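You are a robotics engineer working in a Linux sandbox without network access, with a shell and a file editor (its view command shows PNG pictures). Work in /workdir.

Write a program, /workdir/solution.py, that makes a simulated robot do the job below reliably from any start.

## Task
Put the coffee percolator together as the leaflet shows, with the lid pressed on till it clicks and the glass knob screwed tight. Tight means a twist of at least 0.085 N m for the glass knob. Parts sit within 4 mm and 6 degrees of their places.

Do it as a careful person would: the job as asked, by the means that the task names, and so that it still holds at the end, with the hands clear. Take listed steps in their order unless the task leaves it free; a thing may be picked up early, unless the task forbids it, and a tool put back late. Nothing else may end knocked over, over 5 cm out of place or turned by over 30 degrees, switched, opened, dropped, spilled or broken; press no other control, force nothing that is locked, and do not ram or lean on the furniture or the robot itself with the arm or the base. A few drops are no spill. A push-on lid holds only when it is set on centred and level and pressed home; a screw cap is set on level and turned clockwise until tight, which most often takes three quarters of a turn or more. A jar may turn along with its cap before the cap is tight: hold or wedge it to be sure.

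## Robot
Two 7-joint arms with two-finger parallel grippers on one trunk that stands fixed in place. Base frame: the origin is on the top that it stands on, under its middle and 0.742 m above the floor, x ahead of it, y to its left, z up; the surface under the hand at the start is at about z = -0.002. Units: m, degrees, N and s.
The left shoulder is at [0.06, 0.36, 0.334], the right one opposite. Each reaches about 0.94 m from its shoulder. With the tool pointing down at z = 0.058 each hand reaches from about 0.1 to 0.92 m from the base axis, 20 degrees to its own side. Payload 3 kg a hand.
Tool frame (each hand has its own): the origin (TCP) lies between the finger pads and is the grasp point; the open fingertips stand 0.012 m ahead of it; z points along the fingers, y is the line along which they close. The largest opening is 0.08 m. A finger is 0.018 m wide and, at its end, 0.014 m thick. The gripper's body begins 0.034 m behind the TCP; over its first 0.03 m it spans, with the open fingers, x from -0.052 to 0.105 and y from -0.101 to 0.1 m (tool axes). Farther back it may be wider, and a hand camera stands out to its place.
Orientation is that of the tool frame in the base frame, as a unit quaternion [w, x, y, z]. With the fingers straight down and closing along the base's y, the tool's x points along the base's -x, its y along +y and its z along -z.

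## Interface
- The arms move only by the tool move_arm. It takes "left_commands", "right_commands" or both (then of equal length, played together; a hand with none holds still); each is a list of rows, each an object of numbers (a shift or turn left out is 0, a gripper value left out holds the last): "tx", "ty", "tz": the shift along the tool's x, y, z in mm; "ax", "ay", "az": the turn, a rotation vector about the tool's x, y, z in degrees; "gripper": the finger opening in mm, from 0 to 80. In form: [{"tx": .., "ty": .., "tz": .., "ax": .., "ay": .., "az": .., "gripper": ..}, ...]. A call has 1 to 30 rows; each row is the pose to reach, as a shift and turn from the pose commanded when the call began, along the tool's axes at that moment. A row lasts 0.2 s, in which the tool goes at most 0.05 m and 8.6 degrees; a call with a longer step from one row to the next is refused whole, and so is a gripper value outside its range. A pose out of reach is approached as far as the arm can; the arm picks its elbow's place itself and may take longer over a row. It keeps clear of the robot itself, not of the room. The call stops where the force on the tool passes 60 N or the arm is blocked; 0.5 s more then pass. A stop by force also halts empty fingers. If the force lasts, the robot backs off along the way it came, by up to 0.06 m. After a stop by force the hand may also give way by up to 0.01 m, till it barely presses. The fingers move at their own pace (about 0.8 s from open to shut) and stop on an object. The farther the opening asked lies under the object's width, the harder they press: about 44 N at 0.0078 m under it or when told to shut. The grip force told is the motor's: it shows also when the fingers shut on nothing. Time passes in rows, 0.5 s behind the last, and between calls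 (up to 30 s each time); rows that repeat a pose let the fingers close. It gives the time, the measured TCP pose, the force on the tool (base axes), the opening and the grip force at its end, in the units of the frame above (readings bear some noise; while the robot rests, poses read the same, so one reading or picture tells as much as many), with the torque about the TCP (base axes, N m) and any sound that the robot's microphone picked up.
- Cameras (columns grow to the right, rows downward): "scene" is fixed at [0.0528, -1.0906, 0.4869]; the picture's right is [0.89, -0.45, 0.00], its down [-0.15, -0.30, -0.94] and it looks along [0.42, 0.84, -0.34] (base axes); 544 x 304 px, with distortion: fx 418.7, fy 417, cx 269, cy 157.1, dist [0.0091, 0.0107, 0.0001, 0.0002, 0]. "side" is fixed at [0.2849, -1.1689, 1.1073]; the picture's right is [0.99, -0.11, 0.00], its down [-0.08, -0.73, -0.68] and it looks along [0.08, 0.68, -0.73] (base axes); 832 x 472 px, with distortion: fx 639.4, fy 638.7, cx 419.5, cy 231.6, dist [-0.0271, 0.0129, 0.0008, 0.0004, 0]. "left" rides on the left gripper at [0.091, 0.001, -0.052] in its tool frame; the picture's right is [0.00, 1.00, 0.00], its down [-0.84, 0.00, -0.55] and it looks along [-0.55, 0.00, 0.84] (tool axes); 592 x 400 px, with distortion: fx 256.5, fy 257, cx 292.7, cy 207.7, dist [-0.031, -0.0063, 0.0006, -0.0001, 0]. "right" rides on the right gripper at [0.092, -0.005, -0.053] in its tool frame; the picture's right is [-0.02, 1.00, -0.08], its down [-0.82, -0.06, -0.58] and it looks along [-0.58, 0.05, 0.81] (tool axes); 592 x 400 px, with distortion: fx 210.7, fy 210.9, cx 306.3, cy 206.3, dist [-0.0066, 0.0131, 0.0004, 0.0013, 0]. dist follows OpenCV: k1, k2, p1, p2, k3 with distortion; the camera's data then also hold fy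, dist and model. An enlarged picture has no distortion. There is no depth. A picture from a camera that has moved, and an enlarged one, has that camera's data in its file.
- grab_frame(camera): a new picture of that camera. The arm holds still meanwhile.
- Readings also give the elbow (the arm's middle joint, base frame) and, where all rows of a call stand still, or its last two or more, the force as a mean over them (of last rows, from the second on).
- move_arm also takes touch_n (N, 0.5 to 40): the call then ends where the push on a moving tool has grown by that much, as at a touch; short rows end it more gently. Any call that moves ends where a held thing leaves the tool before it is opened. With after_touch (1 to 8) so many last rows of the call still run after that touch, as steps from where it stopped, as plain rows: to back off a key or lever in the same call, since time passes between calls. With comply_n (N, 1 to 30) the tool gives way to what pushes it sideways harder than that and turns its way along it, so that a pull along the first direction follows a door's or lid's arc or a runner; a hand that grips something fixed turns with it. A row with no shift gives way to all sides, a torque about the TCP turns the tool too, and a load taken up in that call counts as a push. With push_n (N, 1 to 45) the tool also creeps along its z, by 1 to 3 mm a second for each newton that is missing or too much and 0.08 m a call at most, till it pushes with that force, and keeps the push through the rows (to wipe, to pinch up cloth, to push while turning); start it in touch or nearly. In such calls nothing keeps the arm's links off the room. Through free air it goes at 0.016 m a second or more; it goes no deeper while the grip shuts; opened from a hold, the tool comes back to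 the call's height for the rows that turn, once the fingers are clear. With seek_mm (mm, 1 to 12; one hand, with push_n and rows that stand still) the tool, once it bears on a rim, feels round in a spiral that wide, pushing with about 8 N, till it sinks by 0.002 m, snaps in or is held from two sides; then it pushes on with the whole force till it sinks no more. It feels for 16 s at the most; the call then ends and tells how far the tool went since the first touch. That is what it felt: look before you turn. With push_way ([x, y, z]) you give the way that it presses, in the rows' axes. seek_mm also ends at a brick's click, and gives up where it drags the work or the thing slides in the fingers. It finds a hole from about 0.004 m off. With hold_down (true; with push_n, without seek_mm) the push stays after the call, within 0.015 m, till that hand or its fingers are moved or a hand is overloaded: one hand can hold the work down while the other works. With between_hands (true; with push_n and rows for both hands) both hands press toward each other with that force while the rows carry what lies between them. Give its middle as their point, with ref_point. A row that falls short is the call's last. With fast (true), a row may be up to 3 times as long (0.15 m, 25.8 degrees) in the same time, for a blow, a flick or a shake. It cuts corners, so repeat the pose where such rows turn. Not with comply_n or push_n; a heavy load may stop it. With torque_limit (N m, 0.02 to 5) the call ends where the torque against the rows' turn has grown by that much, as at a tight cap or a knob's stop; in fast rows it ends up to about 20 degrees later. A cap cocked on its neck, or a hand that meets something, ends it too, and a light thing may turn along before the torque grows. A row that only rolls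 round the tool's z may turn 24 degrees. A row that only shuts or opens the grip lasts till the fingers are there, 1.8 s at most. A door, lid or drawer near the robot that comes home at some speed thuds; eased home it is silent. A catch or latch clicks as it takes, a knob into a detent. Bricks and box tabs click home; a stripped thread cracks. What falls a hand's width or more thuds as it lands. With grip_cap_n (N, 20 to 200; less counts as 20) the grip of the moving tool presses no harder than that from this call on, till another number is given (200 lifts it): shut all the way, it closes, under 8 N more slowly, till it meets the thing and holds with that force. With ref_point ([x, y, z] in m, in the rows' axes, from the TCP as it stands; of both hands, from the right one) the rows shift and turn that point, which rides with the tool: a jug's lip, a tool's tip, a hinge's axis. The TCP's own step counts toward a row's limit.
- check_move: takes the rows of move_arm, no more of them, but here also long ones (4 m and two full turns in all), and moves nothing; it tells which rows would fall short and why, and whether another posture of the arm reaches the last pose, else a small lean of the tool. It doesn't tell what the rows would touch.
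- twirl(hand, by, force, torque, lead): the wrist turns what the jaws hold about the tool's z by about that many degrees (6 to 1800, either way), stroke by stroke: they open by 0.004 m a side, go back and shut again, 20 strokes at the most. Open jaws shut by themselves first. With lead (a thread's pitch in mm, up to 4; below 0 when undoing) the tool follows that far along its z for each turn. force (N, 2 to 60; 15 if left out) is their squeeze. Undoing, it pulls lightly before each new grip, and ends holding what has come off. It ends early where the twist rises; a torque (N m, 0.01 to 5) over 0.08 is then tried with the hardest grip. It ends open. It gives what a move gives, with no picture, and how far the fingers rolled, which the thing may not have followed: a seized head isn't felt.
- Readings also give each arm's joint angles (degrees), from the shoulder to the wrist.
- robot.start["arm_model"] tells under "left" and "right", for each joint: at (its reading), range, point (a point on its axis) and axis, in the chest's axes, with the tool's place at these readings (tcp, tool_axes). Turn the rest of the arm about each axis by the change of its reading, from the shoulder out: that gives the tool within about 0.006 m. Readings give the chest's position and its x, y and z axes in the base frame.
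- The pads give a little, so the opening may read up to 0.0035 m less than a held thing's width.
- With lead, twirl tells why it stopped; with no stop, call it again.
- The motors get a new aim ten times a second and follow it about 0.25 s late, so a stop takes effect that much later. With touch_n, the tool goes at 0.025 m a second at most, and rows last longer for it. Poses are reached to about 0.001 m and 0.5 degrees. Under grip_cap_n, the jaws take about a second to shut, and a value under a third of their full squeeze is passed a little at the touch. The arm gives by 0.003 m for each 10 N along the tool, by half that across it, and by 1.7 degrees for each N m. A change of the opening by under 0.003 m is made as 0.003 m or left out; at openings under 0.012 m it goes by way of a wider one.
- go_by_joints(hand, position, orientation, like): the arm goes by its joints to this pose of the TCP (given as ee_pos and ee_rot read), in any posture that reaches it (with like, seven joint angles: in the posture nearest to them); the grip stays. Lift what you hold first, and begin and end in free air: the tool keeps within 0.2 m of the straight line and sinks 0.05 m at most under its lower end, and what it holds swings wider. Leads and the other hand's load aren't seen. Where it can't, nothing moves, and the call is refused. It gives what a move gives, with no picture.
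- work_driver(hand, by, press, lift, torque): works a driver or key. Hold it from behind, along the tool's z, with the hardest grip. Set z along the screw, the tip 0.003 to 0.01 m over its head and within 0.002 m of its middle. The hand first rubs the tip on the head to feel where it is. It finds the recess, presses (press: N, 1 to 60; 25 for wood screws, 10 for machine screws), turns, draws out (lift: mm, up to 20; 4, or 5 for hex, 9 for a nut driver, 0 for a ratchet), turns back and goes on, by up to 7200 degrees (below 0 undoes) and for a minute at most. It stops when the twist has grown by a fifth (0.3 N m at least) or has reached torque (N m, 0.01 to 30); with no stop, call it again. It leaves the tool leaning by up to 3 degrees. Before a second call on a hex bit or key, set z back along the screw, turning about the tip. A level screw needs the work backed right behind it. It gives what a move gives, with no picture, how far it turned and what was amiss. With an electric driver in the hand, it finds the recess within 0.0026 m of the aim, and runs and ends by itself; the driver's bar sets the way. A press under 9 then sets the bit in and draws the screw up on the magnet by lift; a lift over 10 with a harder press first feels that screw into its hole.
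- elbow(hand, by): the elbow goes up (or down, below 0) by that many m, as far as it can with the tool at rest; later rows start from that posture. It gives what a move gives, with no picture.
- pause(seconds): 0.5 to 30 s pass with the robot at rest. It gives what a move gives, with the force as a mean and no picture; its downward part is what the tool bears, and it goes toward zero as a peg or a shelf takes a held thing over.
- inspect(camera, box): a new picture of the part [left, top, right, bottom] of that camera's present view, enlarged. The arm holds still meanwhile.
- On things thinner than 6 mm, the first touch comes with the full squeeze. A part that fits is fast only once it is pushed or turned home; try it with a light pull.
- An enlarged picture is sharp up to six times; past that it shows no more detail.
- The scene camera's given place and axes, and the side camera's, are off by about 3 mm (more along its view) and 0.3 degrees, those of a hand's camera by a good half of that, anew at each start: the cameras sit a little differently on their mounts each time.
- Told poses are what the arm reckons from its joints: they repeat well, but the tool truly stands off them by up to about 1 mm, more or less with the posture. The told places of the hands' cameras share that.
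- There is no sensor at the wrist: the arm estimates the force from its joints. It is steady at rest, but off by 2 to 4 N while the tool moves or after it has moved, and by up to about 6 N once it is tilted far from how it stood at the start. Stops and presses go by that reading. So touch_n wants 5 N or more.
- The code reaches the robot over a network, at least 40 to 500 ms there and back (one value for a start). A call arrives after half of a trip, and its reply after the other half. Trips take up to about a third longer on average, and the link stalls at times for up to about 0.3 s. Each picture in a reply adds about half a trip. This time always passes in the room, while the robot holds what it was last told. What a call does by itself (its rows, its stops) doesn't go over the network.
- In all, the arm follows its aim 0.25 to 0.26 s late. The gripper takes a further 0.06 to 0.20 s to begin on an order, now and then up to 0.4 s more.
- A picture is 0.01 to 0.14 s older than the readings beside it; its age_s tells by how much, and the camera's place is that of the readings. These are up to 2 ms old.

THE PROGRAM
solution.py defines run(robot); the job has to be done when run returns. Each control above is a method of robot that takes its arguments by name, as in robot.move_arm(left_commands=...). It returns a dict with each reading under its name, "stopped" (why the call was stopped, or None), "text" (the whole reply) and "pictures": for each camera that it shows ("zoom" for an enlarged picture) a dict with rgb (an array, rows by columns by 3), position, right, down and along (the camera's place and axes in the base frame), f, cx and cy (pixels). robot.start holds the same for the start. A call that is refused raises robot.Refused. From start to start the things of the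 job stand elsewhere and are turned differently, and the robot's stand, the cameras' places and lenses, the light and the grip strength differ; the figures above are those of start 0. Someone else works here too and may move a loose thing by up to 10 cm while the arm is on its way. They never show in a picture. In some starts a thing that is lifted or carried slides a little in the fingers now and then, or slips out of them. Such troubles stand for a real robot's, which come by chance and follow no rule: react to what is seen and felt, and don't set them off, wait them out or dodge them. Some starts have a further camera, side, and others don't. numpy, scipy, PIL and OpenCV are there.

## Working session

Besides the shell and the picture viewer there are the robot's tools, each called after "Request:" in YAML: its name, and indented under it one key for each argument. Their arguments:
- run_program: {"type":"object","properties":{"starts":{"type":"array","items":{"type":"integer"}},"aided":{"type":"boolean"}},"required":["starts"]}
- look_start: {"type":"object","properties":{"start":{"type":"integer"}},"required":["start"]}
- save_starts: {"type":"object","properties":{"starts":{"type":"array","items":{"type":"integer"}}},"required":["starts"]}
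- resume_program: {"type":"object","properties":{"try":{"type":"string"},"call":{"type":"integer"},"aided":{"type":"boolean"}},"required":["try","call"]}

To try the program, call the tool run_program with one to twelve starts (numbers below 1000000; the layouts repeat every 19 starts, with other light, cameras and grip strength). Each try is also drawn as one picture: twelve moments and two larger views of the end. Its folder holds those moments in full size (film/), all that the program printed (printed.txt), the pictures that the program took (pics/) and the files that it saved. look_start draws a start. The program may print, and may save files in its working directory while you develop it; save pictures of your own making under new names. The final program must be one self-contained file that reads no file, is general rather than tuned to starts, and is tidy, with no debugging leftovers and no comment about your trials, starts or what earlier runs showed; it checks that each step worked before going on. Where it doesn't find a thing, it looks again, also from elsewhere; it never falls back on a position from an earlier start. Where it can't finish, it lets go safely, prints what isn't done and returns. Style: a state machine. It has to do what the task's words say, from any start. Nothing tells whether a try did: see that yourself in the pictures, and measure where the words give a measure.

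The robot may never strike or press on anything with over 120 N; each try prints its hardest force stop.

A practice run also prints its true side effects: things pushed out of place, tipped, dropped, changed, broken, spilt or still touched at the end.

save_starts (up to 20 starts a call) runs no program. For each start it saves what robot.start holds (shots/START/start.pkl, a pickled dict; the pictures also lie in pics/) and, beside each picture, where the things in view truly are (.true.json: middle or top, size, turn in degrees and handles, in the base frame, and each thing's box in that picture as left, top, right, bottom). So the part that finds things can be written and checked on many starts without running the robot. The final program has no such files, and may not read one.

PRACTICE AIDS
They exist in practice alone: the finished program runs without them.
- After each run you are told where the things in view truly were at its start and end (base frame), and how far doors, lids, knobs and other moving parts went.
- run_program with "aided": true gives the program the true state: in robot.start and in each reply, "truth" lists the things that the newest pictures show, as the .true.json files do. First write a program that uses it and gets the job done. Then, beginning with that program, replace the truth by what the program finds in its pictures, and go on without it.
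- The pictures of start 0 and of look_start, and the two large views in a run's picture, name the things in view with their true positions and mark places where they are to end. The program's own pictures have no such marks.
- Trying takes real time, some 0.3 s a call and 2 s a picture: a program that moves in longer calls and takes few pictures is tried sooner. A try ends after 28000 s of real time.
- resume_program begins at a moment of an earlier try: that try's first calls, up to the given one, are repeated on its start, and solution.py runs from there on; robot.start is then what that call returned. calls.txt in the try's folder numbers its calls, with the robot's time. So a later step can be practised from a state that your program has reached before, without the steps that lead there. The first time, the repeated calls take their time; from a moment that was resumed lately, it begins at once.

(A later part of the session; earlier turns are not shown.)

```bash
cd /workdir; cat > summ.py <<'E'
import json,glob,pickle,sys
for s in range(20):
    th={}
    for f in glob.glob(f'shots/{s}/pics/*.true.json'):
        for t in json.load(open(f))['things']:
            th[t['name']]=t
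    st=pickle.load(open(f'shots/{s}/start.pkl','rb'))
    print('==',s,st['left_ee_pos'],st['right_ee_pos'],{k:(list(map(float,v['position'])),v['rgb'].shape,v['f']) for k,v in st['pictures'].items() if k in('scene','side')})
    for n,t in sorted(th.items()):
        print('  ',n,{k:v for k,v in t.items() if k not in('name','box')})
E
python3 summ.py; python3 -c "
import pickle
st=pickle.load(open('shots/0/start.pkl','rb'))
for k,v in st.items():
    if k!='pictures': print(k,':',v)
print({k:{a:b for a,b in v.items() if a!='rgb'} for k,v in st['pictures'].items()})
" > st0.txt; pip list 2>/dev/null
```

```text
== 0 [0.6358, 0.2356, 0.303] [0.5555, -0.2706, 0.318] {'scene': ([0.0528, -1.0906, 0.4869], (304, 544, 3), 418.7), 'side': ([0.2849, -1.1689, 1.1073], (472, 832, 3), 639.4)}
   brass spring {'centre': [0.483, 0.142, 0.006], 'size': [0.013, 0.013, 0.017], 'yaw': -159.0, 'tilt': 0, 'foot_top_z': [-0.002, 0.015]}
   coffee basket {'centre': [0.143, 0.081, 0.022], 'size': [0.078, 0.078, 0.048], 'yaw': 159.0, 'tilt': 0, 'foot_top_z': [-0.002, 0.046]}
   glass knob {'centre': [0.327, -0.282, 0.014], 'size': [0.034, 0.034, 0.032], 'yaw': -140.0, 'tilt': 0, 'foot_top_z': [-0.002, 0.03]}
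   handle block {'centre': [0.353, -0.464, 0.014], 'size': [0.065, 0.056, 0.032], 'yaw': -119.0, 'tilt': 0, 'foot_top_z': [-0.002, 0.03]}
   leaflet {'centre': [0.662, -0.454, 0.128], 'size': [0.413, 0.189, 0.261], 'yaw': -87.0, 'tilt': 0, 'foot_top_z': [-0.002, 0.259]}
   percolator pot {'centre': [0.261, -0.094, 0.063], 'size': [0.15, 0.093, 0.13], 'yaw': -31.0, 'tilt': 0, 'foot_top_z': [-0.002, 0.128]}
   pot handle {'centre': [0.498, -0.338, 0.045], 'size': [0.049, 0.019, 0.095], 'yaw': -63.0, 'tilt': 0, 'foot_top_z': [-0.002, 0.092]}
   pot lid {'centre': [0.466, -0.077, 0.013], 'size': [0.097, 0.097, 0.031], 'yaw': 147.0, 'tilt': 0, 'foot_top_z': [-0.002, 0.029]}
   pump stem {'centre': [0.452, 0.073, 0.066], 'size': [0.052, 0.052, 0.136], 'yaw': 156.0, 'tilt': 0, 'foot_top_z': [-0.002, 0.134]}
   spreader plate {'centre': [0.255, 0.166, 0.005], 'size': [0.078, 0.078, 0.014], 'yaw': -6.0, 'tilt': 0, 'foot_top_z': [-0.002, 0.012]}
== 1 [0.3261, 0.4731, 0.3738] [0.5504, 0.1016, 0.3619] {'scene': ([-0.1954, 0.8906, 0.5342], (304, 544, 3), 361.4), 'side': ([-0.6731, 1.6991, 1.422], (472, 832, 3), 665.3)}
   brass spring {'centre': [0.369, 0.628, -0.001], 'size': [0.013, 0.013, 0.017], 'yaw': 169.0, 'tilt': 0, 'foot_top_z': [-0.01, 0.008]}
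   coffee basket {'centre': [0.139, -0.017, 0.016], 'size': [0.081, 0.081, 0.05], 'yaw': 70.0, 'tilt': 0, 'foot_top_z': [-0.01, 0.041]}
   glass knob {'centre': [0.467, 0.166, 0.007], 'size': [0.035, 0.035, 0.033], 'yaw': -70.0, 'tilt': 0, 'foot_top_z': [-0.01, 0.023]}
   leaflet {'centre': [0.636, 0.018, 0.126], 'size': [0.428, 0.196, 0.27], 'yaw': -89.0, 'tilt': 0, 'foot_top_z': [-0.01, 0.261]}
   percolator pot {'centre': [0.304, 0.217, 0.058], 'size': [0.156, 0.097, 0.136], 'yaw': -178.0, 'tilt': 0, 'foot_top_z': [-0.01, 0.126]}
   pot handle {'centre': [0.351, 0.093, 0.04], 'size': [0.051, 0.02, 0.098], 'yaw': -43.0, 'tilt': 0, 'foot_top_z': [-0.01, 0.089]}
   pot lid {'centre': [0.312, 0.536, 0.006], 'size': [0.101, 0.101, 0.032], 'yaw': 129.0, 'tilt': 0, 'foot_top_z': [-0.01, 0.022]}
   pump stem {'centre': [0.101, 0.533, 0.061], 'size': [0.054, 0.054, 0.142], 'yaw': -125.0, 'tilt': 0, 'foot_top_z': [-0.01, 0.132]}
   spreader plate {'centre': [0.595, 0.383, -0.002], 'size': [0.081, 0.081, 0.015], 'yaw': -155.0, 'tilt': 0, 'foot_top_z': [-0.01, 0.005]}
== 2 [0.4861, 0.3563, 0.2782] [0.5717, -0.0346, 0.3218] {'scene': ([-0.0992, 0.0158, 0.893], (304, 544, 3), 229.8), 'side': ([0.5145, -0.5348, 0.9136], (472, 832, 3), 508.2)}
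   brass spring {'centre': [0.369, 0.077, -0.001], 'size': [0.013, 0.013, 0.018], 'yaw': -34.0, 'tilt': 0, 'foot_top_z': [-0.009, 0.008]}
   coffee basket {'centre': [0.268, -0.194, 0.016], 'size': [0.083, 0.083, 0.052], 'yaw': 149.0, 'tilt': 0, 'foot_top_z': [-0.009, 0.042]}
   glass knob {'centre': [0.266, 0.126, 0.007], 'size': [0.036, 0.036, 0.034], 'yaw': 48.0, 'tilt': 0, 'foot_top_z': [-0.009, 0.024]}
   leaflet {'centre': [0.55, -0.283, 0.123], 'size': [0.419, 0.192, 0.265], 'yaw': -95.0, 'tilt': 0, 'foot_top_z': [-0.009, 0.255]}
   percolator pot {'centre': [0.314, -0.036, 0.06], 'size': [0.159, 0.099, 0.139], 'yaw': -152.0, 'tilt': 0, 'foot_top_z': [-0.009, 0.129]}
   pot handle {'centre': [0.39, -0.257, 0.041], 'size': [0.053, 0.02, 0.101], 'yaw': -4.0, 'tilt': 0, 'foot_top_z': [-0.009, 0.091]}
   pot lid {'centre': [0.194, 0.288, 0.007], 'size': [0.103, 0.103, 0.033], 'yaw': -93.0, 'tilt': 0, 'foot_top_z': [-0.009, 0.023]}
   pump stem {'centre': [0.457, -0.01, 0.063], 'size': [0.055, 0.055, 0.145], 'yaw': 75.0, 'tilt': 0, 'foot_top_z': [-0.009, 0.135]}
   spreader plate {'centre': [0.54, 0.168, -0.002], 'size': [0.083, 0.083, 0.015], 'yaw': 136.0, 'tilt': 0, 'foot_top_z': [-0.009, 0.005]}
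== 3 [0.6272, 0.2304, 0.3749] [0.5487, -0.3746, 0.3842] {'scene': ([0.5079, 0.938, 0.4498], (304, 544, 3), 418.7), 'side': ([0.0165, -0.7172, 0.6921], (472, 832, 3), 600.5)}
   brass spring {'centre': [0.474, 0.103, 0.007], 'size': [0.014, 0.014, 0.018], 'yaw': 152.0, 'tilt': 0, 'foot_top_z': [-0.002, 0.016]}
   coffee basket {'centre': [0.201, 0.26, 0.024], 'size': [0.084, 0.084, 0.052], 'yaw': 87.0, 'tilt': 0, 'foot_top_z': [-0.002, 0.049]}
   glass knob {'centre': [0.303, -0.207, 0.015], 'size': [0.036, 0.036, 0.034], 'yaw': 77.0, 'tilt': 0, 'foot_top_z': [-0.002, 0.031]}
   handle block {'centre': [0.325, -0.331, 0.015], 'size': [0.07, 0.06, 0.034], 'yaw': -132.0, 'tilt': 0, 'foot_top_z': [-0.002, 0.032]}
   leaflet {'centre': [0.667, -0.196, 0.121], 'size': [0.392, 0.18, 0.248], 'yaw': -91.0, 'tilt': 0, 'foot_top_z': [-0.002, 0.245]}
   percolator pot {'centre': [0.279, -0.068, 0.067], 'size': [0.16, 0.1, 0.14], 'yaw': -102.0, 'tilt': 0, 'foot_top_z': [-0.002, 0.137]}
   pot handle {'centre': [0.503, -0.096, 0.048], 'size': [0.053, 0.02, 0.101], 'yaw': -2.0, 'tilt': 0, 'foot_top_z': [-0.002, 0.099]}
   pot lid {'centre': [0.433, -0.263, 0.014], 'size': [0.104, 0.104, 0.033], 'yaw': -116.0, 'tilt': 0, 'foot_top_z': [-0.002, 0.031]}
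   pump stem {'centre': [0.35, 0.415, 0.07], 'size': [0.056, 0.056, 0.146], 'yaw': 77.0, 'tilt': 0, 'foot_top_z': [-0.002, 0.143]}
   spreader plate {'centre': [0.346, 0.118, 0.005], 'size': [0.084, 0.084, 0.015], 'yaw': 64.0, 'tilt': 0, 'foot_top_z': [-0.002, 0.013]}
== 4 [0.4976, 0.1352, 0.3689] [0.5716, -0.3689, 0.3197] {'scene': ([-0.103, -0.009, 0.8886], (304, 544, 3), 245.1), 'side': ([0.3164, 0.7309, 0.6455], (472, 832, 3), 497.0)}
   brass spring {'centre': [0.168, -0.148, 0.0], 'size': [0.013, 0.013, 0.017], 'yaw': -130.0, 'tilt': 0, 'foot_top_z': [-0.008, 0.009]}
   coffee basket {'centre': [0.024, 0.117, 0.016], 'size': [0.078, 0.078, 0.048], 'yaw': 104.0, 'tilt': 0, 'foot_top_z': [-0.008, 0.04]}
   leaflet {'centre': [0.535, -0.27, 0.116], 'size': [0.393, 0.18, 0.248], 'yaw': -92.0, 'tilt': 0, 'foot_top_z': [-0.008, 0.241]}
   percolator pot {'centre': [0.271, 0.024, 0.057], 'size': [0.149, 0.093, 0.13], 'yaw': 16.0, 'tilt': 0, 'foot_top_z': [-0.008, 0.122]}
   pot handle {'centre': [0.379, -0.092, 0.039], 'size': [0.049, 0.019, 0.094], 'yaw': -37.0, 'tilt': 0, 'foot_top_z': [-0.008, 0.086]}
   pot lid {'centre': [0.306, -0.43, 0.007], 'size': [0.097, 0.097, 0.031], 'yaw': -15.0, 'tilt': 0, 'foot_top_z': [-0.008, 0.023]}
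   pump stem {'centre': [0.276, -0.231, 0.06], 'size': [0.052, 0.052, 0.136], 'yaw': -140.0, 'tilt': 0, 'foot_top_z': [-0.008, 0.128]}
   spreader plate {'centre': [0.307, 0.289, -0.001], 'size': [0.078, 0.078, 0.014], 'yaw': 138.0, 'tilt': 0, 'foot_top_z': [-0.008, 0.006]}
== 5 [0.4747, 0.2777, 0.3051] [0.5603, -0.1757, 0.31] {'scene': ([0.075, -1.0216, 0.4284], (304, 544, 3), 414.6), 'side': ([0.5695, -0.8121, 0.7847], (472, 832, 3), 510.1)}
   brass spring {'centre': [0.22, -0.096, -0.001], 'size': [0.013, 0.013, 0.018], 'yaw': -19.0, 'tilt': 0, 'foot_top_z': [-0.01, 0.008]}
   coffee basket {'centre': [0.447, -0.212, 0.016], 'size': [0.082, 0.082, 0.051], 'yaw': 36.0, 'tilt': 0, 'foot_top_z': [-0.01, 0.041]}
   glass knob {'centre': [0.472, 0.039, 0.007], 'size': [0.035, 0.035, 0.033], 'yaw': 93.0, 'tilt': 0, 'foot_top_z': [-0.01, 0.024]}
   handle block {'centre': [0.423, -0.471, 0.007], 'size': [0.068, 0.059, 0.033], 'yaw': 135.0, 'tilt': 180, 'foot_top_z': [-0.01, 0.024]}
   leaflet {'centre': [0.696, -0.31, 0.117], 'size': [0.399, 0.183, 0.252], 'yaw': -85.0, 'tilt': 0, 'foot_top_z': [-0.01, 0.243]}
   percolator pot {'centre': [0.361, -0.023, 0.059], 'size': [0.157, 0.098, 0.137], 'yaw': -75.0, 'tilt': 0, 'foot_top_z': [-0.01, 0.127]}
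   pot handle {'centre': [0.221, -0.204, 0.04], 'size': [0.052, 0.02, 0.099], 'yaw': 71.0, 'tilt': 0, 'foot_top_z': [-0.01, 0.089]}
   pot lid {'centre': [0.234, 0.201, 0.007], 'size': [0.101, 0.101, 0.032], 'yaw': 95.0, 'tilt': 0, 'foot_top_z': [-0.01, 0.023]}
   pump stem {'centre': [0.438, 0.156, 0.062], 'size': [0.055, 0.055, 0.142], 'yaw': 177.0, 'tilt': 0, 'foot_top_z': [-0.01, 0.133]}
   spreader plate {'centre': [0.475, 0.248, -0.002], 'size': [0.082, 0.082, 0.015], 'yaw': 85.0, 'tilt': 0, 'foot_top_z': [-0.01, 0.005]}
== 6 [0.3378, 0.3028, 0.3895] [0.3389, -0.3029, 0.3892] {'scene': ([0.6507, -0.8957, 0.4734], (304, 544, 3), 327.0), 'side': ([-0.1271, 0.0964, 1.1447], (472, 832, 3), 658.7)}
   brass spring {'centre': [0.119, -0.196, 0.003], 'size': [0.013, 0.013, 0.017], 'yaw': -22.0, 'tilt': 0, 'foot_top_z': [-0.006, 0.011]}
   coffee basket {'centre': [0.309, 0.04, 0.019], 'size': [0.081, 0.081, 0.05], 'yaw': 62.0, 'tilt': 0, 'foot_top_z': [-0.006, 0.044]}
   glass knob {'centre': [0.354, -0.058, 0.01], 'size': [0.035, 0.035, 0.033], 'yaw': 137.0, 'tilt': 0, 'foot_top_z': [-0.006, 0.027]}
   handle block {'centre': [0.25, -0.489, 0.01], 'size': [0.068, 0.058, 0.033], 'yaw': -125.0, 'tilt': 0, 'foot_top_z': [-0.006, 0.027]}
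   leaflet {'centre': [0.597, -0.33, 0.135], 'size': [0.446, 0.205, 0.282], 'yaw': -91.0, 'tilt': 0, 'foot_top_z': [-0.006, 0.276]}
   percolator pot {'centre': [0.325, -0.142, 0.062], 'size': [0.155, 0.097, 0.135], 'yaw': -158.0, 'tilt': 0, 'foot_top_z': [-0.006, 0.129]}
   pot handle {'centre': [0.132, -0.449, 0.043], 'size': [0.051, 0.02, 0.098], 'yaw': 79.0, 'tilt': 1, 'foot_top_z': [-0.006, 0.093]}
   pot lid {'centre': [0.382, -0.33, 0.01], 'size': [0.101, 0.101, 0.032], 'yaw': 112.0, 'tilt': 0, 'foot_top_z': [-0.006, 0.026]}
   pump stem {'centre': [0.428, 0.178, 0.065], 'size': [0.054, 0.054, 0.141], 'yaw': -50.0, 'tilt': 0, 'foot_top_z': [-0.006, 0.135]}
   spreader plate {'centre': [0.439, 0.323, 0.001], 'size': [0.081, 0.081, 0.015], 'yaw': -30.0, 'tilt': 0, 'foot_top_z': [-0.006, 0.009]}
== 7 [0.5613, 0.2265, 0.3725] [0.5528, -0.2382, 0.3536] {'scene': ([0.0936, -1.0231, 0.6006], (304, 544, 3), 400.7), 'side': ([0.3206, 0.5876, 0.8623], (472, 832, 3), 665.3)}
   brass spring {'centre': [0.193, 0.25, 0.007], 'size': [0.013, 0.013, 0.018], 'yaw': -133.0, 'tilt': 0, 'foot_top_z': [-0.002, 0.016]}
   coffee basket {'centre': [0.258, -0.006, 0.024], 'size': [0.082, 0.082, 0.051], 'yaw': 54.0, 'tilt': 0, 'foot_top_z': [-0.002, 0.049]}
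   glass knob {'centre': [0.253, -0.384, 0.015], 'size': [0.035, 0.035, 0.033], 'yaw': 43.0, 'tilt': 0, 'foot_top_z': [-0.002, 0.031]}
   handle block {'centre': [0.434, -0.488, 0.015], 'size': [0.068, 0.058, 0.033], 'yaw': -72.0, 'tilt': 0, 'foot_top_z': [-0.002, 0.031]}
   leaflet {'centre': [0.714, -0.39, 0.135], 'size': [0.434, 0.199, 0.274], 'yaw': -90.0, 'tilt': 0, 'foot_top_z': [-0.002, 0.272]}
   percolator pot {'centre': [0.289, -0.149, 0.066], 'size': [0.156, 0.097, 0.136], 'yaw': 124.0, 'tilt': 0, 'foot_top_z': [-0.002, 0.135]}
   pot handle {'centre': [0.485, -0.33, 0.048], 'size': [0.052, 0.02, 0.099], 'yaw': -134.0, 'tilt': 0, 'foot_top_z': [-0.002, 0.097]}
   pot lid {'centre': [0.463, -0.137, 0.014], 'size': [0.101, 0.101, 0.032], 'yaw': 22.0, 'tilt': 0, 'foot_top_z': [-0.002, 0.03]}
   pump stem {'centre': [0.416, 0.016, 0.069], 'size': [0.055, 0.055, 0.142], 'yaw': 105.0, 'tilt': 0, 'foot_top_z': [-0.002, 0.14]}
   spreader plate {'centre': [0.369, 0.17, 0.006], 'size': [0.082, 0.082, 0.015], 'yaw': 137.0, 'tilt': 0, 'foot_top_z': [-0.002, 0.013]}
== 8 [0.5596, -0.0854, 0.3267] [0.3914, -0.5752, 0.2861] {'scene': ([-0.0792, -1.0681, 0.3605], (304, 544, 3), 406.4), 'side': ([0.6714, 0.3251, 0.7926], (472, 832, 3), 570.1)}
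   brass spring {'centre': [0.219, -0.283, 0.0], 'size': [0.013, 0.013, 0.017], 'yaw': 172.0, 'tilt': 0, 'foot_top_z': [-0.009, 0.008]}
   coffee basket {'centre': [0.266, 0.102, 0.016], 'size': [0.081, 0.081, 0.05], 'yaw': -81.0, 'tilt': 0, 'foot_top_z': [-0.009, 0.041]}
   glass knob {'centre': [0.212, -0.445, 0.007], 'size': [0.035, 0.035, 0.033], 'yaw': -104.0, 'tilt': 0, 'foot_top_z': [-0.009, 0.024]}
   handle block {'centre': [0.321, -0.513, 0.025], 'size': [0.067, 0.058, 0.033], 'yaw': 72.0, 'tilt': 90, 'foot_top_z': [-0.009, 0.058]}
   leaflet {'centre': [0.577, -0.497, 0.128], 'size': [0.434, 0.199, 0.274], 'yaw': -100.0, 'tilt': 0, 'foot_top_z': [-0.009, 0.265]}
   percolator pot {'centre': [0.245, -0.109, 0.058], 'size': [0.155, 0.096, 0.135], 'yaw': -87.0, 'tilt': 0, 'foot_top_z': [-0.009, 0.126]}
   pot handle {'centre': [0.355, -0.226, 0.04], 'size': [0.051, 0.02, 0.098], 'yaw': 81.0, 'tilt': 0, 'foot_top_z': [-0.009, 0.089]}
   pot lid {'centre': [0.352, -0.342, 0.007], 'size': [0.1, 0.1, 0.032], 'yaw': 93.0, 'tilt': 0, 'foot_top_z': [-0.009, 0.023]}
   pump stem {'centre': [0.512, 0.081, 0.061], 'size': [0.054, 0.054, 0.141], 'yaw': -43.0, 'tilt': 0, 'foot_top_z': [-0.009, 0.132]}
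   spreader plate {'centre': [0.467, -0.006, -0.002], 'size': [0.081, 0.081, 0.014], 'yaw': -20.0, 'tilt': 0, 'foot_top_z': [-0.009, 0.005]}
== 9 [0.6618, 0.2224, 0.3047] [0.5456, -0.3981, 0.3044] {'scene': ([0.5723, 0.7639, 0.4454], (304, 544, 3), 431.4), 'side': ([0.0595, -0.7303, 0.8198], (472, 832, 3), 626.8)}
   brass spring {'centre': [0.239, 0.122, 0.001], 'size': [0.013, 0.013, 0.017], 'yaw': 104.0, 'tilt': 0, 'foot_top_z': [-0.008, 0.009]}
   coffee basket {'centre': [0.13, 0.21, 0.016], 'size': [0.078, 0.078, 0.048], 'yaw': -122.0, 'tilt': 0, 'foot_top_z': [-0.008, 0.04]}
   handle block {'centre': [0.241, -0.396, 0.008], 'size': [0.065, 0.056, 0.031], 'yaw': -79.0, 'tilt': 0, 'foot_top_z': [-0.008, 0.024]}
   leaflet {'centre': [0.608, -0.322, 0.124], 'size': [0.417, 0.191, 0.263], 'yaw': -99.0, 'tilt': 0, 'foot_top_z': [-0.008, 0.256]}
   percolator pot {'centre': [0.373, -0.079, 0.057], 'size': [0.149, 0.093, 0.13], 'yaw': 111.0, 'tilt': 0, 'foot_top_z': [-0.008, 0.122]}
   pot handle {'centre': [0.231, -0.079, 0.039], 'size': [0.049, 0.019, 0.094], 'yaw': -163.0, 'tilt': 0, 'foot_top_z': [-0.008, 0.086]}
   pot lid {'centre': [0.404, -0.281, 0.008], 'size': [0.096, 0.096, 0.031], 'yaw': 96.0, 'tilt': 0, 'foot_top_z': [-0.008, 0.023]}
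   pump stem {'centre': [0.523, -0.036, 0.06], 'size': [0.052, 0.052, 0.135], 'yaw': -157.0, 'tilt': 0, 'foot_top_z': [-0.008, 0.127]}
   spreader plate {'centre': [0.313, 0.055, -0.001], 'size': [0.078, 0.078, 0.014], 'yaw': -79.0, 'tilt': 0, 'foot_top_z': [-0.008, 0.006]}
== 10 [0.5948, 0.2107, 0.357] [0.4933, -0.2139, 0.3364] {'scene': ([0.1858, 0.1186, 1.0928], (304, 544, 3), 282.9), 'side': ([0.1215, -0.8403, 0.8094], (472, 832, 3), 629.8)}
   brass spring {'centre': [0.259, 0.149, 0.008], 'size': [0.013, 0.013, 0.018], 'yaw': 168.0, 'tilt': 0, 'foot_top_z': [-0.001, 0.017]}
   coffee basket {'centre': [0.135, 0.018, 0.025], 'size': [0.083, 0.083, 0.051], 'yaw': -12.0, 'tilt': 0, 'foot_top_z': [-0.001, 0.05]}
   glass knob {'centre': [0.389, -0.469, 0.016], 'size': [0.036, 0.036, 0.034], 'yaw': 34.0, 'tilt': 0, 'foot_top_z': [-0.001, 0.033]}
   leaflet {'centre': [0.574, -0.389, 0.129], 'size': [0.41, 0.188, 0.259], 'yaw': -77.0, 'tilt': 0, 'foot_top_z': [-0.001, 0.258]}
   percolator pot {'centre': [0.288, -0.098, 0.068], 'size': [0.159, 0.099, 0.139], 'yaw': 71.0, 'tilt': 0, 'foot_top_z': [-0.001, 0.138]}
   pot handle {'centre': [0.281, -0.217, 0.049], 'size': [0.052, 0.02, 0.1], 'yaw': 6.0, 'tilt': 0, 'foot_top_z': [-0.001, 0.099]}
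   pot lid {'centre': [0.288, -0.332, 0.015], 'size': [0.103, 0.103, 0.033], 'yaw': -2.0, 'tilt': 0, 'foot_top_z': [-0.001, 0.032]}
   pump stem {'centre': [0.508, -0.047, 0.071], 'size': [0.055, 0.055, 0.144], 'yaw': 29.0, 'tilt': 0, 'foot_top_z': [-0.001, 0.143]}
   spreader plate {'centre': [0.569, 0.201, 0.006], 'size': [0.083, 0.083, 0.015], 'yaw': -102.0, 'tilt': 0, 'foot_top_z': [-0.001, 0.014]}
== 11 [0.4819, 0.0551, 0.3761] [0.4937, -0.4523, 0.3054] {'scene': ([0.7687, 0.5978, 0.3717], (304, 544, 3), 376.1), 'side': ([-0.2291, -1.1071, 1.0368], (472, 832, 3), 658.7)}
   brass spring {'centre': [0.171, -0.109, 0.003], 'size': [0.013, 0.013, 0.018], 'yaw': -38.0, 'tilt': 0, 'foot_top_z': [-0.006, 0.011]}
   coffee basket {'centre': [0.241, 0.004, 0.019], 'size': [0.082, 0.082, 0.051], 'yaw': 28.0, 'tilt': 0, 'foot_top_z': [-0.006, 0.045]}
   glass knob {'centre': [0.364, -0.359, 0.01], 'size': [0.035, 0.035, 0.033], 'yaw': -86.0, 'tilt': 0, 'foot_top_z': [-0.006, 0.027]}
   handle block {'centre': [0.3, -0.505, 0.01], 'size': [0.068, 0.059, 0.033], 'yaw': -154.0, 'tilt': 0, 'foot_top_z': [-0.006, 0.027]}
   leaflet {'centre': [0.489, -0.52, 0.127], 'size': [0.422, 0.194, 0.267], 'yaw': -96.0, 'tilt': 0, 'foot_top_z': [-0.006, 0.261]}
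   percolator pot {'centre': [0.268, -0.226, 0.062], 'size': [0.157, 0.098, 0.137], 'yaw': -69.0, 'tilt': 0, 'foot_top_z': [-0.006, 0.131]}
   pot handle {'centre': [0.363, -0.209, 0.043], 'size': [0.052, 0.02, 0.099], 'yaw': 73.0, 'tilt': 0, 'foot_top_z': [-0.006, 0.093]}
   pot lid {'centre': [0.442, -0.047, 0.01], 'size': [0.102, 0.102, 0.032], 'yaw': 110.0, 'tilt': 0, 'foot_top_z': [-0.006, 0.026]}
   pump stem {'centre': [0.075, 0.146, 0.065], 'size': [0.055, 0.055, 0.143], 'yaw': 10.0, 'tilt': 0, 'foot_top_z': [-0.006, 0.137]}
   spreader plate {'centre': [0.46, 0.193, 0.001], 'size': [0.082, 0.082, 0.015], 'yaw': 160.0, 'tilt': 0, 'foot_top_z': [-0.006, 0.009]}
== 12 [0.5497, 0.4113, 0.3365] [0.5353, -0.0865, 0.3448] {'scene': ([0.7559, -0.6879, 0.5498], (304, 544, 3), 325.0), 'side': ([-0.3556, 1.4038, 1.04], (472, 832, 3), 639.4)}
   brass spring {'centre': [0.447, -0.006, 0.005], 'size': [0.013, 0.013, 0.017], 'yaw': -78.0, 'tilt': 0, 'foot_top_z': [-0.003, 0.014]}
   coffee basket {'centre': [0.472, 0.099, 0.021], 'size': [0.079, 0.079, 0.049], 'yaw': -116.0, 'tilt': 0, 'foot_top_z': [-0.003, 0.046]}
   glass knob {'centre': [0.197, -0.073, 0.013], 'size': [0.034, 0.034, 0.032], 'yaw': 29.0, 'tilt': 0, 'foot_top_z': [-0.003, 0.029]}
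   leaflet {'centre': [0.655, -0.174, 0.122], 'size': [0.397, 0.182, 0.251], 'yaw': -87.0, 'tilt': 0, 'foot_top_z': [-0.003, 0.247]}
   percolator pot {'centre': [0.272, 0.099, 0.063], 'size': [0.152, 0.095, 0.132], 'yaw': -165.0, 'tilt': 0, 'foot_top_z': [-0.003, 0.129]}
   pot handle {'centre': [0.101, -0.03, 0.045], 'size': [0.05, 0.019, 0.096], 'yaw': -71.0, 'tilt': 0, 'foot_top_z': [-0.003, 0.093]}
   pot lid {'centre': [0.465, -0.076, 0.012], 'size': [0.098, 0.098, 0.031], 'yaw': -101.0, 'tilt': 0, 'foot_top_z': [-0.003, 0.028]}
   pump stem {'centre': [0.351, 0.252, 0.066], 'size': [0.053, 0.053, 0.138], 'yaw': 123.0, 'tilt': 0, 'foot_top_z': [-0.003, 0.135]}
   spreader plate {'centre': [0.297, 0.419, 0.004], 'size': [0.079, 0.079, 0.014], 'yaw': 124.0, 'tilt': 0, 'foot_top_z': [-0.003, 0.011]}
== 13 [0.5735, 0.2465, 0.3631] [0.5719, -0.2468, 0.3866] {'scene': ([0.1946, -0.862, 0.5109], (304, 544, 3), 391.3), 'side': ([-0.083, -0.023, 1.4293], (472, 832, 3), 639.4)}
   brass spring {'centre': [0.213, -0.116, 0.007], 'size': [0.013, 0.013, 0.017], 'yaw': -137.0, 'tilt': 0, 'foot_top_z': [-0.002, 0.016]}
   coffee basket {'centre': [0.351, 0.327, 0.024], 'size': [0.081, 0.081, 0.05], 'yaw': -54.0, 'tilt': 0, 'foot_top_z': [-0.002, 0.049]}
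   glass knob {'centre': [0.273, -0.176, 0.015], 'size': [0.035, 0.035, 0.033], 'yaw': 173.0, 'tilt': 0, 'foot_top_z': [-0.002, 0.031]}
   leaflet {'centre': [0.609, -0.25, 0.131], 'size': [0.421, 0.193, 0.266], 'yaw': -95.0, 'tilt': 0, 'foot_top_z': [-0.002, 0.264]}
   percolator pot {'centre': [0.335, 0.034, 0.066], 'size': [0.155, 0.097, 0.136], 'yaw': -98.0, 'tilt': 0, 'foot_top_z': [-0.002, 0.134]}
   pot handle {'centre': [0.168, -0.283, 0.048], 'size': [0.051, 0.02, 0.098], 'yaw': 140.0, 'tilt': 0, 'foot_top_z': [-0.002, 0.097]}
   pot lid {'centre': [0.413, -0.126, 0.014], 'size': [0.101, 0.101, 0.032], 'yaw': 8.0, 'tilt': 0, 'foot_top_z': [-0.002, 0.03]}
   pump stem {'centre': [0.233, 0.308, 0.069], 'size': [0.054, 0.054, 0.141], 'yaw': 148.0, 'tilt': 0, 'foot_top_z': [-0.002, 0.14]}
   spreader plate {'centre': [0.5, 0.078, 0.006], 'size': [0.081, 0.081, 0.015], 'yaw': -3.0, 'tilt': 0, 'foot_top_z': [-0.002, 0.013]}
== 14 [0.5343, 0.2194, 0.3887] [0.5428, -0.2464, 0.389] {'scene': ([0.0918, 0.6767, 0.5442], (304, 544, 3), 393.1), 'side': ([-0.1571, 0.4073, 1.2548], (472, 832, 3), 665.3)}
   brass spring {'centre': [0.29, 0.004, 0.007], 'size': [0.013, 0.013, 0.018], 'yaw': 91.0, 'tilt': 0, 'foot_top_z': [-0.002, 0.016]}
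   coffee basket {'centre': [0.345, -0.339, 0.024], 'size': [0.083, 0.083, 0.051], 'yaw': -140.0, 'tilt': 0, 'foot_top_z': [-0.002, 0.049]}
   glass knob {'centre': [0.538, -0.303, 0.015], 'size': [0.035, 0.035, 0.033], 'yaw': -165.0, 'tilt': 0, 'foot_top_z': [-0.002, 0.032]}
   leaflet {'centre': [0.69, -0.423, 0.138], 'size': [0.442, 0.203, 0.279], 'yaw': -94.0, 'tilt': 0, 'foot_top_z': [-0.002, 0.277]}
   percolator pot {'centre': [0.548, -0.08, 0.067], 'size': [0.158, 0.098, 0.138], 'yaw': 69.0, 'tilt': 0, 'foot_top_z': [-0.002, 0.136]}
   pot handle {'centre': [0.218, -0.448, 0.048], 'size': [0.052, 0.02, 0.1], 'yaw': -15.0, 'tilt': 0, 'foot_top_z': [-0.002, 0.098]}
   pot lid {'centre': [0.441, 0.12, 0.014], 'size': [0.102, 0.102, 0.032], 'yaw': 156.0, 'tilt': 0, 'foot_top_z': [-0.002, 0.031]}
   pump stem {'centre': [0.425, -0.17, 0.07], 'size': [0.055, 0.055, 0.144], 'yaw': -56.0, 'tilt': 0, 'foot_top_z': [-0.002, 0.142]}
   spreader plate {'centre': [0.29, -0.138, 0.006], 'size': [0.083, 0.083, 0.015], 'yaw': -156.0, 'tilt': 0, 'foot_top_z': [-0.002, 0.013]}
== 15 [0.6096, 0.2147, 0.2865] [0.6373, -0.2555, 0.3808] {'scene': ([0.1962, -0.9873, 0.4396], (304, 544, 3), 414.6), 'side': ([-0.1807, 0.296, 0.8771], (472, 832, 3), 571.5)}
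   brass spring {'centre': [0.473, 0.269, 0.002], 'size': [0.013, 0.013, 0.017], 'yaw': 85.0, 'tilt': 0, 'foot_top_z': [-0.007, 0.01]}
   coffee basket {'centre': [0.419, -0.077, 0.018], 'size': [0.08, 0.08, 0.05], 'yaw': -174.0, 'tilt': 0, 'foot_top_z': [-0.007, 0.043]}
   glass knob {'centre': [0.41, -0.153, 0.009], 'size': [0.034, 0.034, 0.033], 'yaw': -138.0, 'tilt': 0, 'foot_top_z': [-0.007, 0.026]}
   leaflet {'centre': [0.68, -0.259, 0.122], 'size': [0.407, 0.187, 0.257], 'yaw': -75.0, 'tilt': 0, 'foot_top_z': [-0.007, 0.25]}
   percolator pot {'centre': [0.223, -0.031, 0.06], 'size': [0.154, 0.096, 0.134], 'yaw': -119.0, 'tilt': 0, 'foot_top_z': [-0.007, 0.127]}
   pot handle {'centre': [0.342, -0.25, 0.042], 'size': [0.051, 0.02, 0.097], 'yaw': 154.0, 'tilt': 0, 'foot_top_z': [-0.007, 0.09]}
   pot lid {'centre': [0.473, -0.315, 0.009], 'size': [0.1, 0.1, 0.032], 'yaw': -75.0, 'tilt': 0, 'foot_top_z': [-0.007, 0.025]}
   pump stem {'centre': [0.545, 0.027, 0.063], 'size': [0.054, 0.054, 0.14], 'yaw': -33.0, 'tilt': 0, 'foot_top_z': [-0.007, 0.133]}
   spreader plate {'centre': [0.318, 0.141, 0.0], 'size': [0.08, 0.08, 0.014], 'yaw': -128.0, 'tilt': 0, 'foot_top_z': [-0.007, 0.008]}
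== 16 [0.6412, 0.2604, 0.3339] [0.5571, -0.3075, 0.2786] {'scene': ([0.0648, 0.7526, 0.3578], (304, 544, 3), 358.5), 'side': ([0.0935, -0.681, 0.7495], (472, 832, 3), 658.7)}
   brass spring {'centre': [0.419, 0.019, 0.004], 'size': [0.013, 0.013, 0.017], 'yaw': 6.0, 'tilt': 0, 'foot_top_z': [-0.004, 0.013]}
   coffee basket {'centre': [0.239, 0.24, 0.021], 'size': [0.081, 0.081, 0.05], 'yaw': -116.0, 'tilt': 0, 'foot_top_z': [-0.004, 0.046]}
   glass knob {'centre': [0.377, 0.069, 0.012], 'size': [0.035, 0.035, 0.033], 'yaw': 58.0, 'tilt': 0, 'foot_top_z': [-0.004, 0.028]}
   handle block {'centre': [0.4, -0.469, 0.012], 'size': [0.067, 0.058, 0.033], 'yaw': -100.0, 'tilt': 0, 'foot_top_z': [-0.004, 0.028]}
   leaflet {'centre': [0.631, -0.274, 0.127], 'size': [0.417, 0.191, 0.264], 'yaw': -91.0, 'tilt': 0, 'foot_top_z': [-0.004, 0.259]}
   percolator pot {'centre': [0.44, -0.087, 0.063], 'size': [0.154, 0.096, 0.135], 'yaw': 96.0, 'tilt': 0, 'foot_top_z': [-0.004, 0.13]}
   pot handle {'centre': [0.323, -0.16, 0.044], 'size': [0.051, 0.02, 0.098], 'yaw': 49.0, 'tilt': 0, 'foot_top_z': [-0.004, 0.093]}
   pot lid {'centre': [0.416, -0.289, 0.012], 'size': [0.1, 0.1, 0.032], 'yaw': 87.0, 'tilt': 0, 'foot_top_z': [-0.004, 0.027]}
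   pump stem {'centre': [0.343, 0.284, 0.066], 'size': [0.054, 0.054, 0.14], 'yaw': 178.0, 'tilt': 0, 'foot_top_z': [-0.004, 0.136]}
   spreader plate {'centre': [0.572, 0.24, 0.003], 'size': [0.081, 0.081, 0.014], 'yaw': 63.0, 'tilt': 0, 'foot_top_z': [-0.004, 0.01]}
== 17 [0.6612, 0.2205, 0.3226] [0.5924, -0.3313, 0.3108] {'scene': ([0.2058, -0.8941, 0.484], (304, 544, 3), 422.9), 'side': ([-0.0708, 0.2704, 0.9296], (472, 832, 3), 515.8)}
   brass spring {'centre': [0.246, -0.219, 0.003], 'size': [0.013, 0.013, 0.017], 'yaw': -20.0, 'tilt': 0, 'foot_top_z': [-0.006, 0.011]}
   coffee basket {'centre': [0.3, 0.2, 0.019], 'size': [0.08, 0.08, 0.049], 'yaw': -15.0, 'tilt': 0, 'foot_top_z': [-0.006, 0.044]}
   glass knob {'centre': [0.567, -0.054, 0.01], 'size': [0.034, 0.034, 0.032], 'yaw': -162.0, 'tilt': 0, 'foot_top_z': [-0.006, 0.027]}
   handle block {'centre': [0.457, -0.313, 0.01], 'size': [0.067, 0.057, 0.032], 'yaw': -44.0, 'tilt': 0, 'foot_top_z': [-0.006, 0.027]}
   leaflet {'centre': [0.717, -0.187, 0.123], 'size': [0.409, 0.188, 0.258], 'yaw': -85.0, 'tilt': 0, 'foot_top_z': [-0.006, 0.253]}
   percolator pot {'centre': [0.435, 0.047, 0.061], 'size': [0.153, 0.095, 0.133], 'yaw': -98.0, 'tilt': 0, 'foot_top_z': [-0.006, 0.127]}
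   pot handle {'centre': [0.225, 0.0, 0.042], 'size': [0.05, 0.019, 0.096], 'yaw': 121.0, 'tilt': 0, 'foot_top_z': [-0.006, 0.091]}
   pot lid {'centre': [0.471, -0.136, 0.01], 'size': [0.099, 0.099, 0.031], 'yaw': 78.0, 'tilt': 0, 'foot_top_z': [-0.006, 0.026]}
   pump stem {'centre': [0.256, 0.095, 0.064], 'size': [0.053, 0.053, 0.139], 'yaw': -104.0, 'tilt': 0, 'foot_top_z': [-0.006, 0.133]}
   spreader plate {'centre': [0.513, 0.173, 0.001], 'size': [0.08, 0.08, 0.014], 'yaw': -115.0, 'tilt': 0, 'foot_top_z': [-0.006, 0.008]}
== 18 [0.5582, 0.2197, 0.3137] [0.5939, -0.2918, 0.3377] {'scene': ([0.136, -1.1063, 0.4955], (304, 544, 3), 369.9), 'side': ([0.403, -0.825, 0.9563], (472, 832, 3), 466.2)}
   brass spring {'centre': [0.462, 0.044, 0.007], 'size': [0.013, 0.013, 0.018], 'yaw': 136.0, 'tilt': 0, 'foot_top_z': [-0.001, 0.016]}
   coffee basket {'centre': [0.219, -0.362, 0.024], 'size': [0.082, 0.082, 0.051], 'yaw': 67.0, 'tilt': 0, 'foot_top_z': [-0.001, 0.049]}
   glass knob {'centre': [0.407, -0.216, 0.015], 'size': [0.035, 0.035, 0.033], 'yaw': -81.0, 'tilt': 0, 'foot_top_z': [-0.001, 0.032]}
   leaflet {'centre': [0.624, -0.518, 0.141], 'size': [0.451, 0.207, 0.285], 'yaw': -89.0, 'tilt': 0, 'foot_top_z': [-0.001, 0.283]}
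   percolator pot {'centre': [0.381, -0.081, 0.067], 'size': [0.156, 0.097, 0.136], 'yaw': 84.0, 'tilt': 0, 'foot_top_z': [-0.001, 0.135]}
   pot handle {'centre': [0.22, -0.125, 0.048], 'size': [0.052, 0.02, 0.099], 'yaw': 60.0, 'tilt': 0, 'foot_top_z': [-0.001, 0.098]}
   pot lid {'centre': [0.395, 0.207, 0.015], 'size': [0.101, 0.101, 0.032], 'yaw': -125.0, 'tilt': 0, 'foot_top_z': [-0.001, 0.031]}
   pump stem {'centre': [0.294, -0.218, 0.07], 'size': [0.055, 0.055, 0.142], 'yaw': 45.0, 'tilt': 0, 'foot_top_z': [-0.001, 0.141]}
   spreader plate {'centre': [0.502, -0.146, 0.006], 'size': [0.082, 0.082, 0.015], 'yaw': 9.0, 'tilt': 0, 'foot_top_z': [-0.001, 0.013]}
== 19 [0.5802, 0.2562, 0.2928] [0.5709, -0.2785, 0.3612] {'scene': ([-0.4175, 0.4572, 0.3781], (304, 544, 3), 418.7), 'side': ([0.182, -0.8951, 0.8573], (472, 832, 3), 539.4)}
   brass spring {'centre': [0.483, 0.142, 0.006], 'size': [0.013, 0.013, 0.017], 'yaw': -159.0, 'tilt': 0, 'foot_top_z': [-0.002, 0.015]}
   coffee basket {'centre': [0.143, 0.081, 0.022], 'size': [0.078, 0.078, 0.048], 'yaw': 159.0, 'tilt': 0, 'foot_top_z': [-0.002, 0.046]}
   glass knob {'centre': [0.327, -0.282, 0.014], 'size': [0.034, 0.034, 0.032], 'yaw': -140.0, 'tilt': 0, 'foot_top_z': [-0.002, 0.03]}
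   leaflet {'centre': [0.662, -0.454, 0.128], 'size': [0.413, 0.189, 0.261], 'yaw': -87.0, 'tilt': 0, 'foot_top_z': [-0.002, 0.259]}
   percolator pot {'centre': [0.261, -0.094, 0.063], 'size': [0.15, 0.093, 0.13], 'yaw': -31.0, 'tilt': 0, 'foot_top_z': [-0.002, 0.128]}
   pot handle {'centre': [0.498, -0.338, 0.045], 'size': [0.049, 0.019, 0.095], 'yaw': -63.0, 'tilt': 0, 'foot_top_z': [-0.002, 0.092]}
   pot lid {'centre': [0.466, -0.077, 0.013], 'size': [0.097, 0.097, 0.031], 'yaw': 147.0, 'tilt': 0, 'foot_top_z': [-0.002, 0.029]}
   pump stem {'centre': [0.452, 0.073, 0.066], 'size': [0.052, 0.052, 0.136], 'yaw': 156.0, 'tilt': 0, 'foot_top_z': [-0.002, 0.134]}
   spreader plate {'centre': [0.255, 0.166, 0.005], 'size': [0.078, 0.078, 0.014], 'yaw': -6.0, 'tilt': 0, 'foot_top_z': [-0.002, 0.012]}
```

```bash
cd /workdir; sleep 3; cat st0.txt
```

```text
stopped : None
text : t: 0.0
left_ee_pos: [0.6358, 0.2356, 0.303]
left_ee_rot: [0.001, 0.0, 1.0, 0.0]
left_ft_force: [0.0, 0.0, 0.0]
left_wrist_torque: [0.0, 0.0, 0.0]
left_opening: 0.08
left_gripper_force: 0.1
left_joint angles: [5.9, 8.6, 6.6, 112.1, -1.1, 59.4, 13.0]
left_elbow: [0.186, 0.3371, 0.634]
right_ee_pos: [0.5555, -0.2706, 0.318]
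right_ee_rot: [0.0, 0.0, 1.0, 0.0]
right_ft_force: [0.0, 0.0, 0.0]
right_wrist_torque: [0.0, 0.0, 0.0]
right_opening: 0.08
right_gripper_force: 0.0
right_joint angles: [5.5, -6.6, 4.5, 128.5, 0.6, 58.2, 9.7]
right_elbow: [0.104, -0.3491, 0.657]
chest position: [-0.0002, 0.0002, 0.334]
chest axes: [[1.0, 0.0004, 0.0], [-0.0004, 1.0, 0.0], [0.0, 0.0, 1.0]]
t : 0.0
left_ee_pos : [0.6358, 0.2356, 0.303]
left_ee_rot : [0.001, 0.0, 1.0, 0.0]
left_ft_force : [0.0, 0.0, 0.0]
left_wrist_torque : [0.0, 0.0, 0.0]
left_opening : 0.08
left_gripper_force : 0.1
left_joint angles : [5.9, 8.6, 6.6, 112.1, -1.1, 59.4, 13.0]
left_elbow : [0.186, 0.3371, 0.634]
right_ee_pos : [0.5555, -0.2706, 0.318]
right_ee_rot : [0.0, 0.0, 1.0, 0.0]
right_ft_force : [0.0, 0.0, 0.0]
right_wrist_torque : [0.0, 0.0, 0.0]
right_opening : 0.08
right_gripper_force : 0.0
right_joint angles : [5.5, -6.6, 4.5, 128.5, 0.6, 58.2, 9.7]
right_elbow : [0.104, -0.3491, 0.657]
chest position : [-0.0002, 0.0002, 0.334]
chest axes : [[1.0, 0.0004, 0.0], [-0.0004, 1.0, 0.0], [0.0, 0.0, 1.0]]
arm_model : {'left': {'at': [5.88, 8.55, 6.62, 112.08, -1.14, 59.36, 12.97], 'range': [[-164.0, 164.0], [-99.0, 99.0], [-164.0, 164.0], [6.0, 174.0], [-164.0, 164.0], [-33.0, 179.0], [-209.0, 119.0]], 'point': [[0.06, 0.36, 0.0], [0.06, 0.36, 0.0], [0.1067, 0.3552, 0.3125], [0.1864, 0.3374, 0.3003], [0.5498, 0.2552, 0.1761], [0.5498, 0.2552, 0.1761], [0.6357, 0.2353, 0.0692]], 'axis': [[0.0, 0.0, -1.0], [0.1024, 0.9947, 0.0], [-0.1479, 0.0152, -0.9889], [0.2151, 0.9764, -0.0171], [-0.8389, 0.1938, 0.5086], [0.2251, 0.9743, 0.0], [-0.0012, 0.0002, 1.0]], 'slides': [False, False, False, False, False, False, False], 'tcp': [0.6358, 0.2353, -0.0308], 'tool_axes': [[-1.0, 0.0006, -0.0012], [0.0006, 1.0, -0.0002], [0.0012, -0.0002, -1.0]]},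 'right': {'at': [5.54, -6.63, 4.54, 128.46, 0.6, 58.16, 9.72], 'range': [[-164.0, 164.0], [-99.0, 99.0], [-164.0, 164.0], [6.0, 174.0], [-164.0, 164.0], [-33.0, 179.0], [-209.0, 119.0]], 'point': [[0.06, -0.36, 0.0], [0.06, -0.36, 0.0], [0.0237, -0.3635, 0.3139], [0.1043, -0.3491, 0.3234], [0.4686, -0.2858, 0.1909], [0.4686, -0.2858, 0.1909], [0.5554, -0.2709, 0.0839]], 'axis': [[0.0, 0.0, 1.0], [-0.0965, 0.9953, 0.0], [-0.115, -0.0112, 0.9933], [-0.1745, 0.9846, -0.0092], [0.8373, 0.1435, -0.5276], [-0.1691, 0.9856, -0.0002], [0.0001, -0.0002, -1.0]], 'slides': [False, False, False, False, False, False, False], 'tcp': [0.5554, -0.271, -0.0161], 'tool_axes': [[-1.0, -0.0002, -0.0001], [-0.0002, 1.0, -0.0002], [0.0001, -0.0002, -1.0]]}}
{'scene': {'position': array([ 0.0528, -1.0906,  0.4869]), 'right': array([ 0.8928, -0.4505,  0.    ]), 'down': array([-0.151 , -0.2992, -0.9422]), 'along': array([ 0.4245,  0.8412, -0.3351]), 'f': 418.7, 'cx': 269.0, 'cy': 157.1, 'fy': 417.0, 'dist': array([0.0091, 0.0107, 0.0001, 0.0002, 0.    ]), 'model': 'radial', 'age_s': 0.063}, 'right': {'position': array([ 0.4631, -0.2751,  0.3705]), 'right': array([0.0185, 0.997 , 0.0757]), 'down': array([ 0.8156, -0.0589,  0.5756]), 'along': array([ 0.5784,  0.0511, -0.8142]), 'f': 210.7, 'cx': 306.3, 'cy': 206.3, 'fy': 210.9, 'dist': array([-0.0066,  0.0131,  0.0004,  0.0013,  0.    ]), 'model': 'radial', 'age_s': 0.045}, 'left': {'position': array([0.5448, 0.2359, 0.3546]), 'right': array([0.0046, 1.    , 0.0017]), 'down': array([ 0.8343, -0.0048,  0.5512]), 'along': array([ 0.5512, -0.0011, -0.8344]), 'f': 256.5, 'cx': 292.7, 'cy': 207.7, 'fy': 257.0, 'dist': array([-0.031 , -0.0063,  0.0006, -0.0001,  0.    ]), 'model': 'radial', 'age_s': 0.051}, 'side': {'position': array([ 0.2849, -1.1689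,  1.1073]), 'right': array([ 0.9936, -0.1126,  0.    ]), 'down': array([-0.0826, -0.729 , -0.6795]), 'along': array([ 0.0765,  0.6752, -0.7336]), 'f': 639.4, 'cx': 419.5, 'cy': 231.6, 'fy': 638.7, 'dist': array([-0.0271,  0.0129,  0.0008,  0.0004,  0.    ]), 'model': 'radial', 'age_s': 0.042}}
```

```bash
mkdir -p /workdir/dev && cd /workdir && cat > dev/base0.py <<'E'
import numpy as np, cv2, pickle, json
from scipy.spatial.transform import Rotation as Rot
def q2R(q): return Rot.from_quat([q[1],q[2],q[3],q[0]]).as_matrix()
def R2q(R):
    q=Rot.from_matrix(R).as_quat(); return [float(q[3]),float(q[0]),float(q[1]),float(q[2])]
DOWN=np.diag([-1.,1,-1])
def Rz(a): return Rot.from_euler('z',a,degrees=True).as_matrix()
def Ry(a): return Rot.from_euler('y',a,degrees=True).as_matrix()
def Rx(a): return Rot.from_euler('x',a,degrees=True).as_matrix()
class Arm:
    def __init__(s,robot,side):
        s.r=robot; s.side=side; st=robot.start
        s.p=np.array(st[side+'_ee_pos']); s.R=q2R(st[side+'_ee_rot']); s.last=st
    def go(s,p,R=None,grip=None,step=0.045,**kw):
        p=np.array(p,float); R=s.R if R is None else R
        while True:
            d=s.R.T@(p-s.p); rv=Rot.from_matrix(s.R.T@R).as_rotvec(degrees=True)
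            n=max(1,int(np.ceil(max(np.linalg.norm(d)/step,np.linalg.norm(rv)/8))))
            m=min(n,30); rows=[]
            for i in range(1,m+1):
                k=i/n
                row=dict(zip(('tx','ty','tz','ax','ay','az'),[float(x) for x in (*(d*k*1000),*(rv*k))]))
                if grip is not None: row['gripper']=grip
                rows.append(row)
            o=s.r.move_arm(**{s.side+'_commands':rows},**kw); s.last=o
            if o['stopped']:
                print('STOP',o['stopped']); s.p=np.array(o[s.side+'_ee_pos']); s.R=q2R(o[s.side+'_ee_rot']); return o
            s.p=s.p+s.R@d*m/n; s.R=s.R@Rot.from_rotvec(rv*m/n,degrees=True).as_matrix()
            if m==n: return o
def save(name,pic):
    cv2.imwrite(name+'.png',pic['rgb'][:,:,::-1]); pickle.dump(pic,open(name+'.pkl','wb'))
E
cat dev/base0.py > solution.py; cat >> solution.py <<'E'
def run(robot):
    print([a for a in dir(robot) if not a.startswith('_')])
    print(robot.start.get('truth'))
    r=Arm(robot,'right')
    o=r.go([0.50,-0.45,0.26],DOWN@Ry(0))
    print(o['text'],o.keys(),o['pictures'].keys())
    o=r.go([0.47,-0.45,0.24],Ry(-20)@DOWN)
    o=robot.grab_frame(camera='right'); save('leaf',o['pictures']['right']); print(o['text'])
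    for i,b in enumerate([[100,80,310,220],[290,80,500,220],[100,190,310,330],[290,190,500,330]]):
        o=robot.inspect(camera='right',box=b); save(f'leaf{i}',o['pictures']['zoom'])
    print(o['text'],{k:v for k,v in o['pictures']['zoom'].items() if k!='rgb'},o['pictures']['zoom']['rgb'].shape)
E
```

```text
(no output)
```

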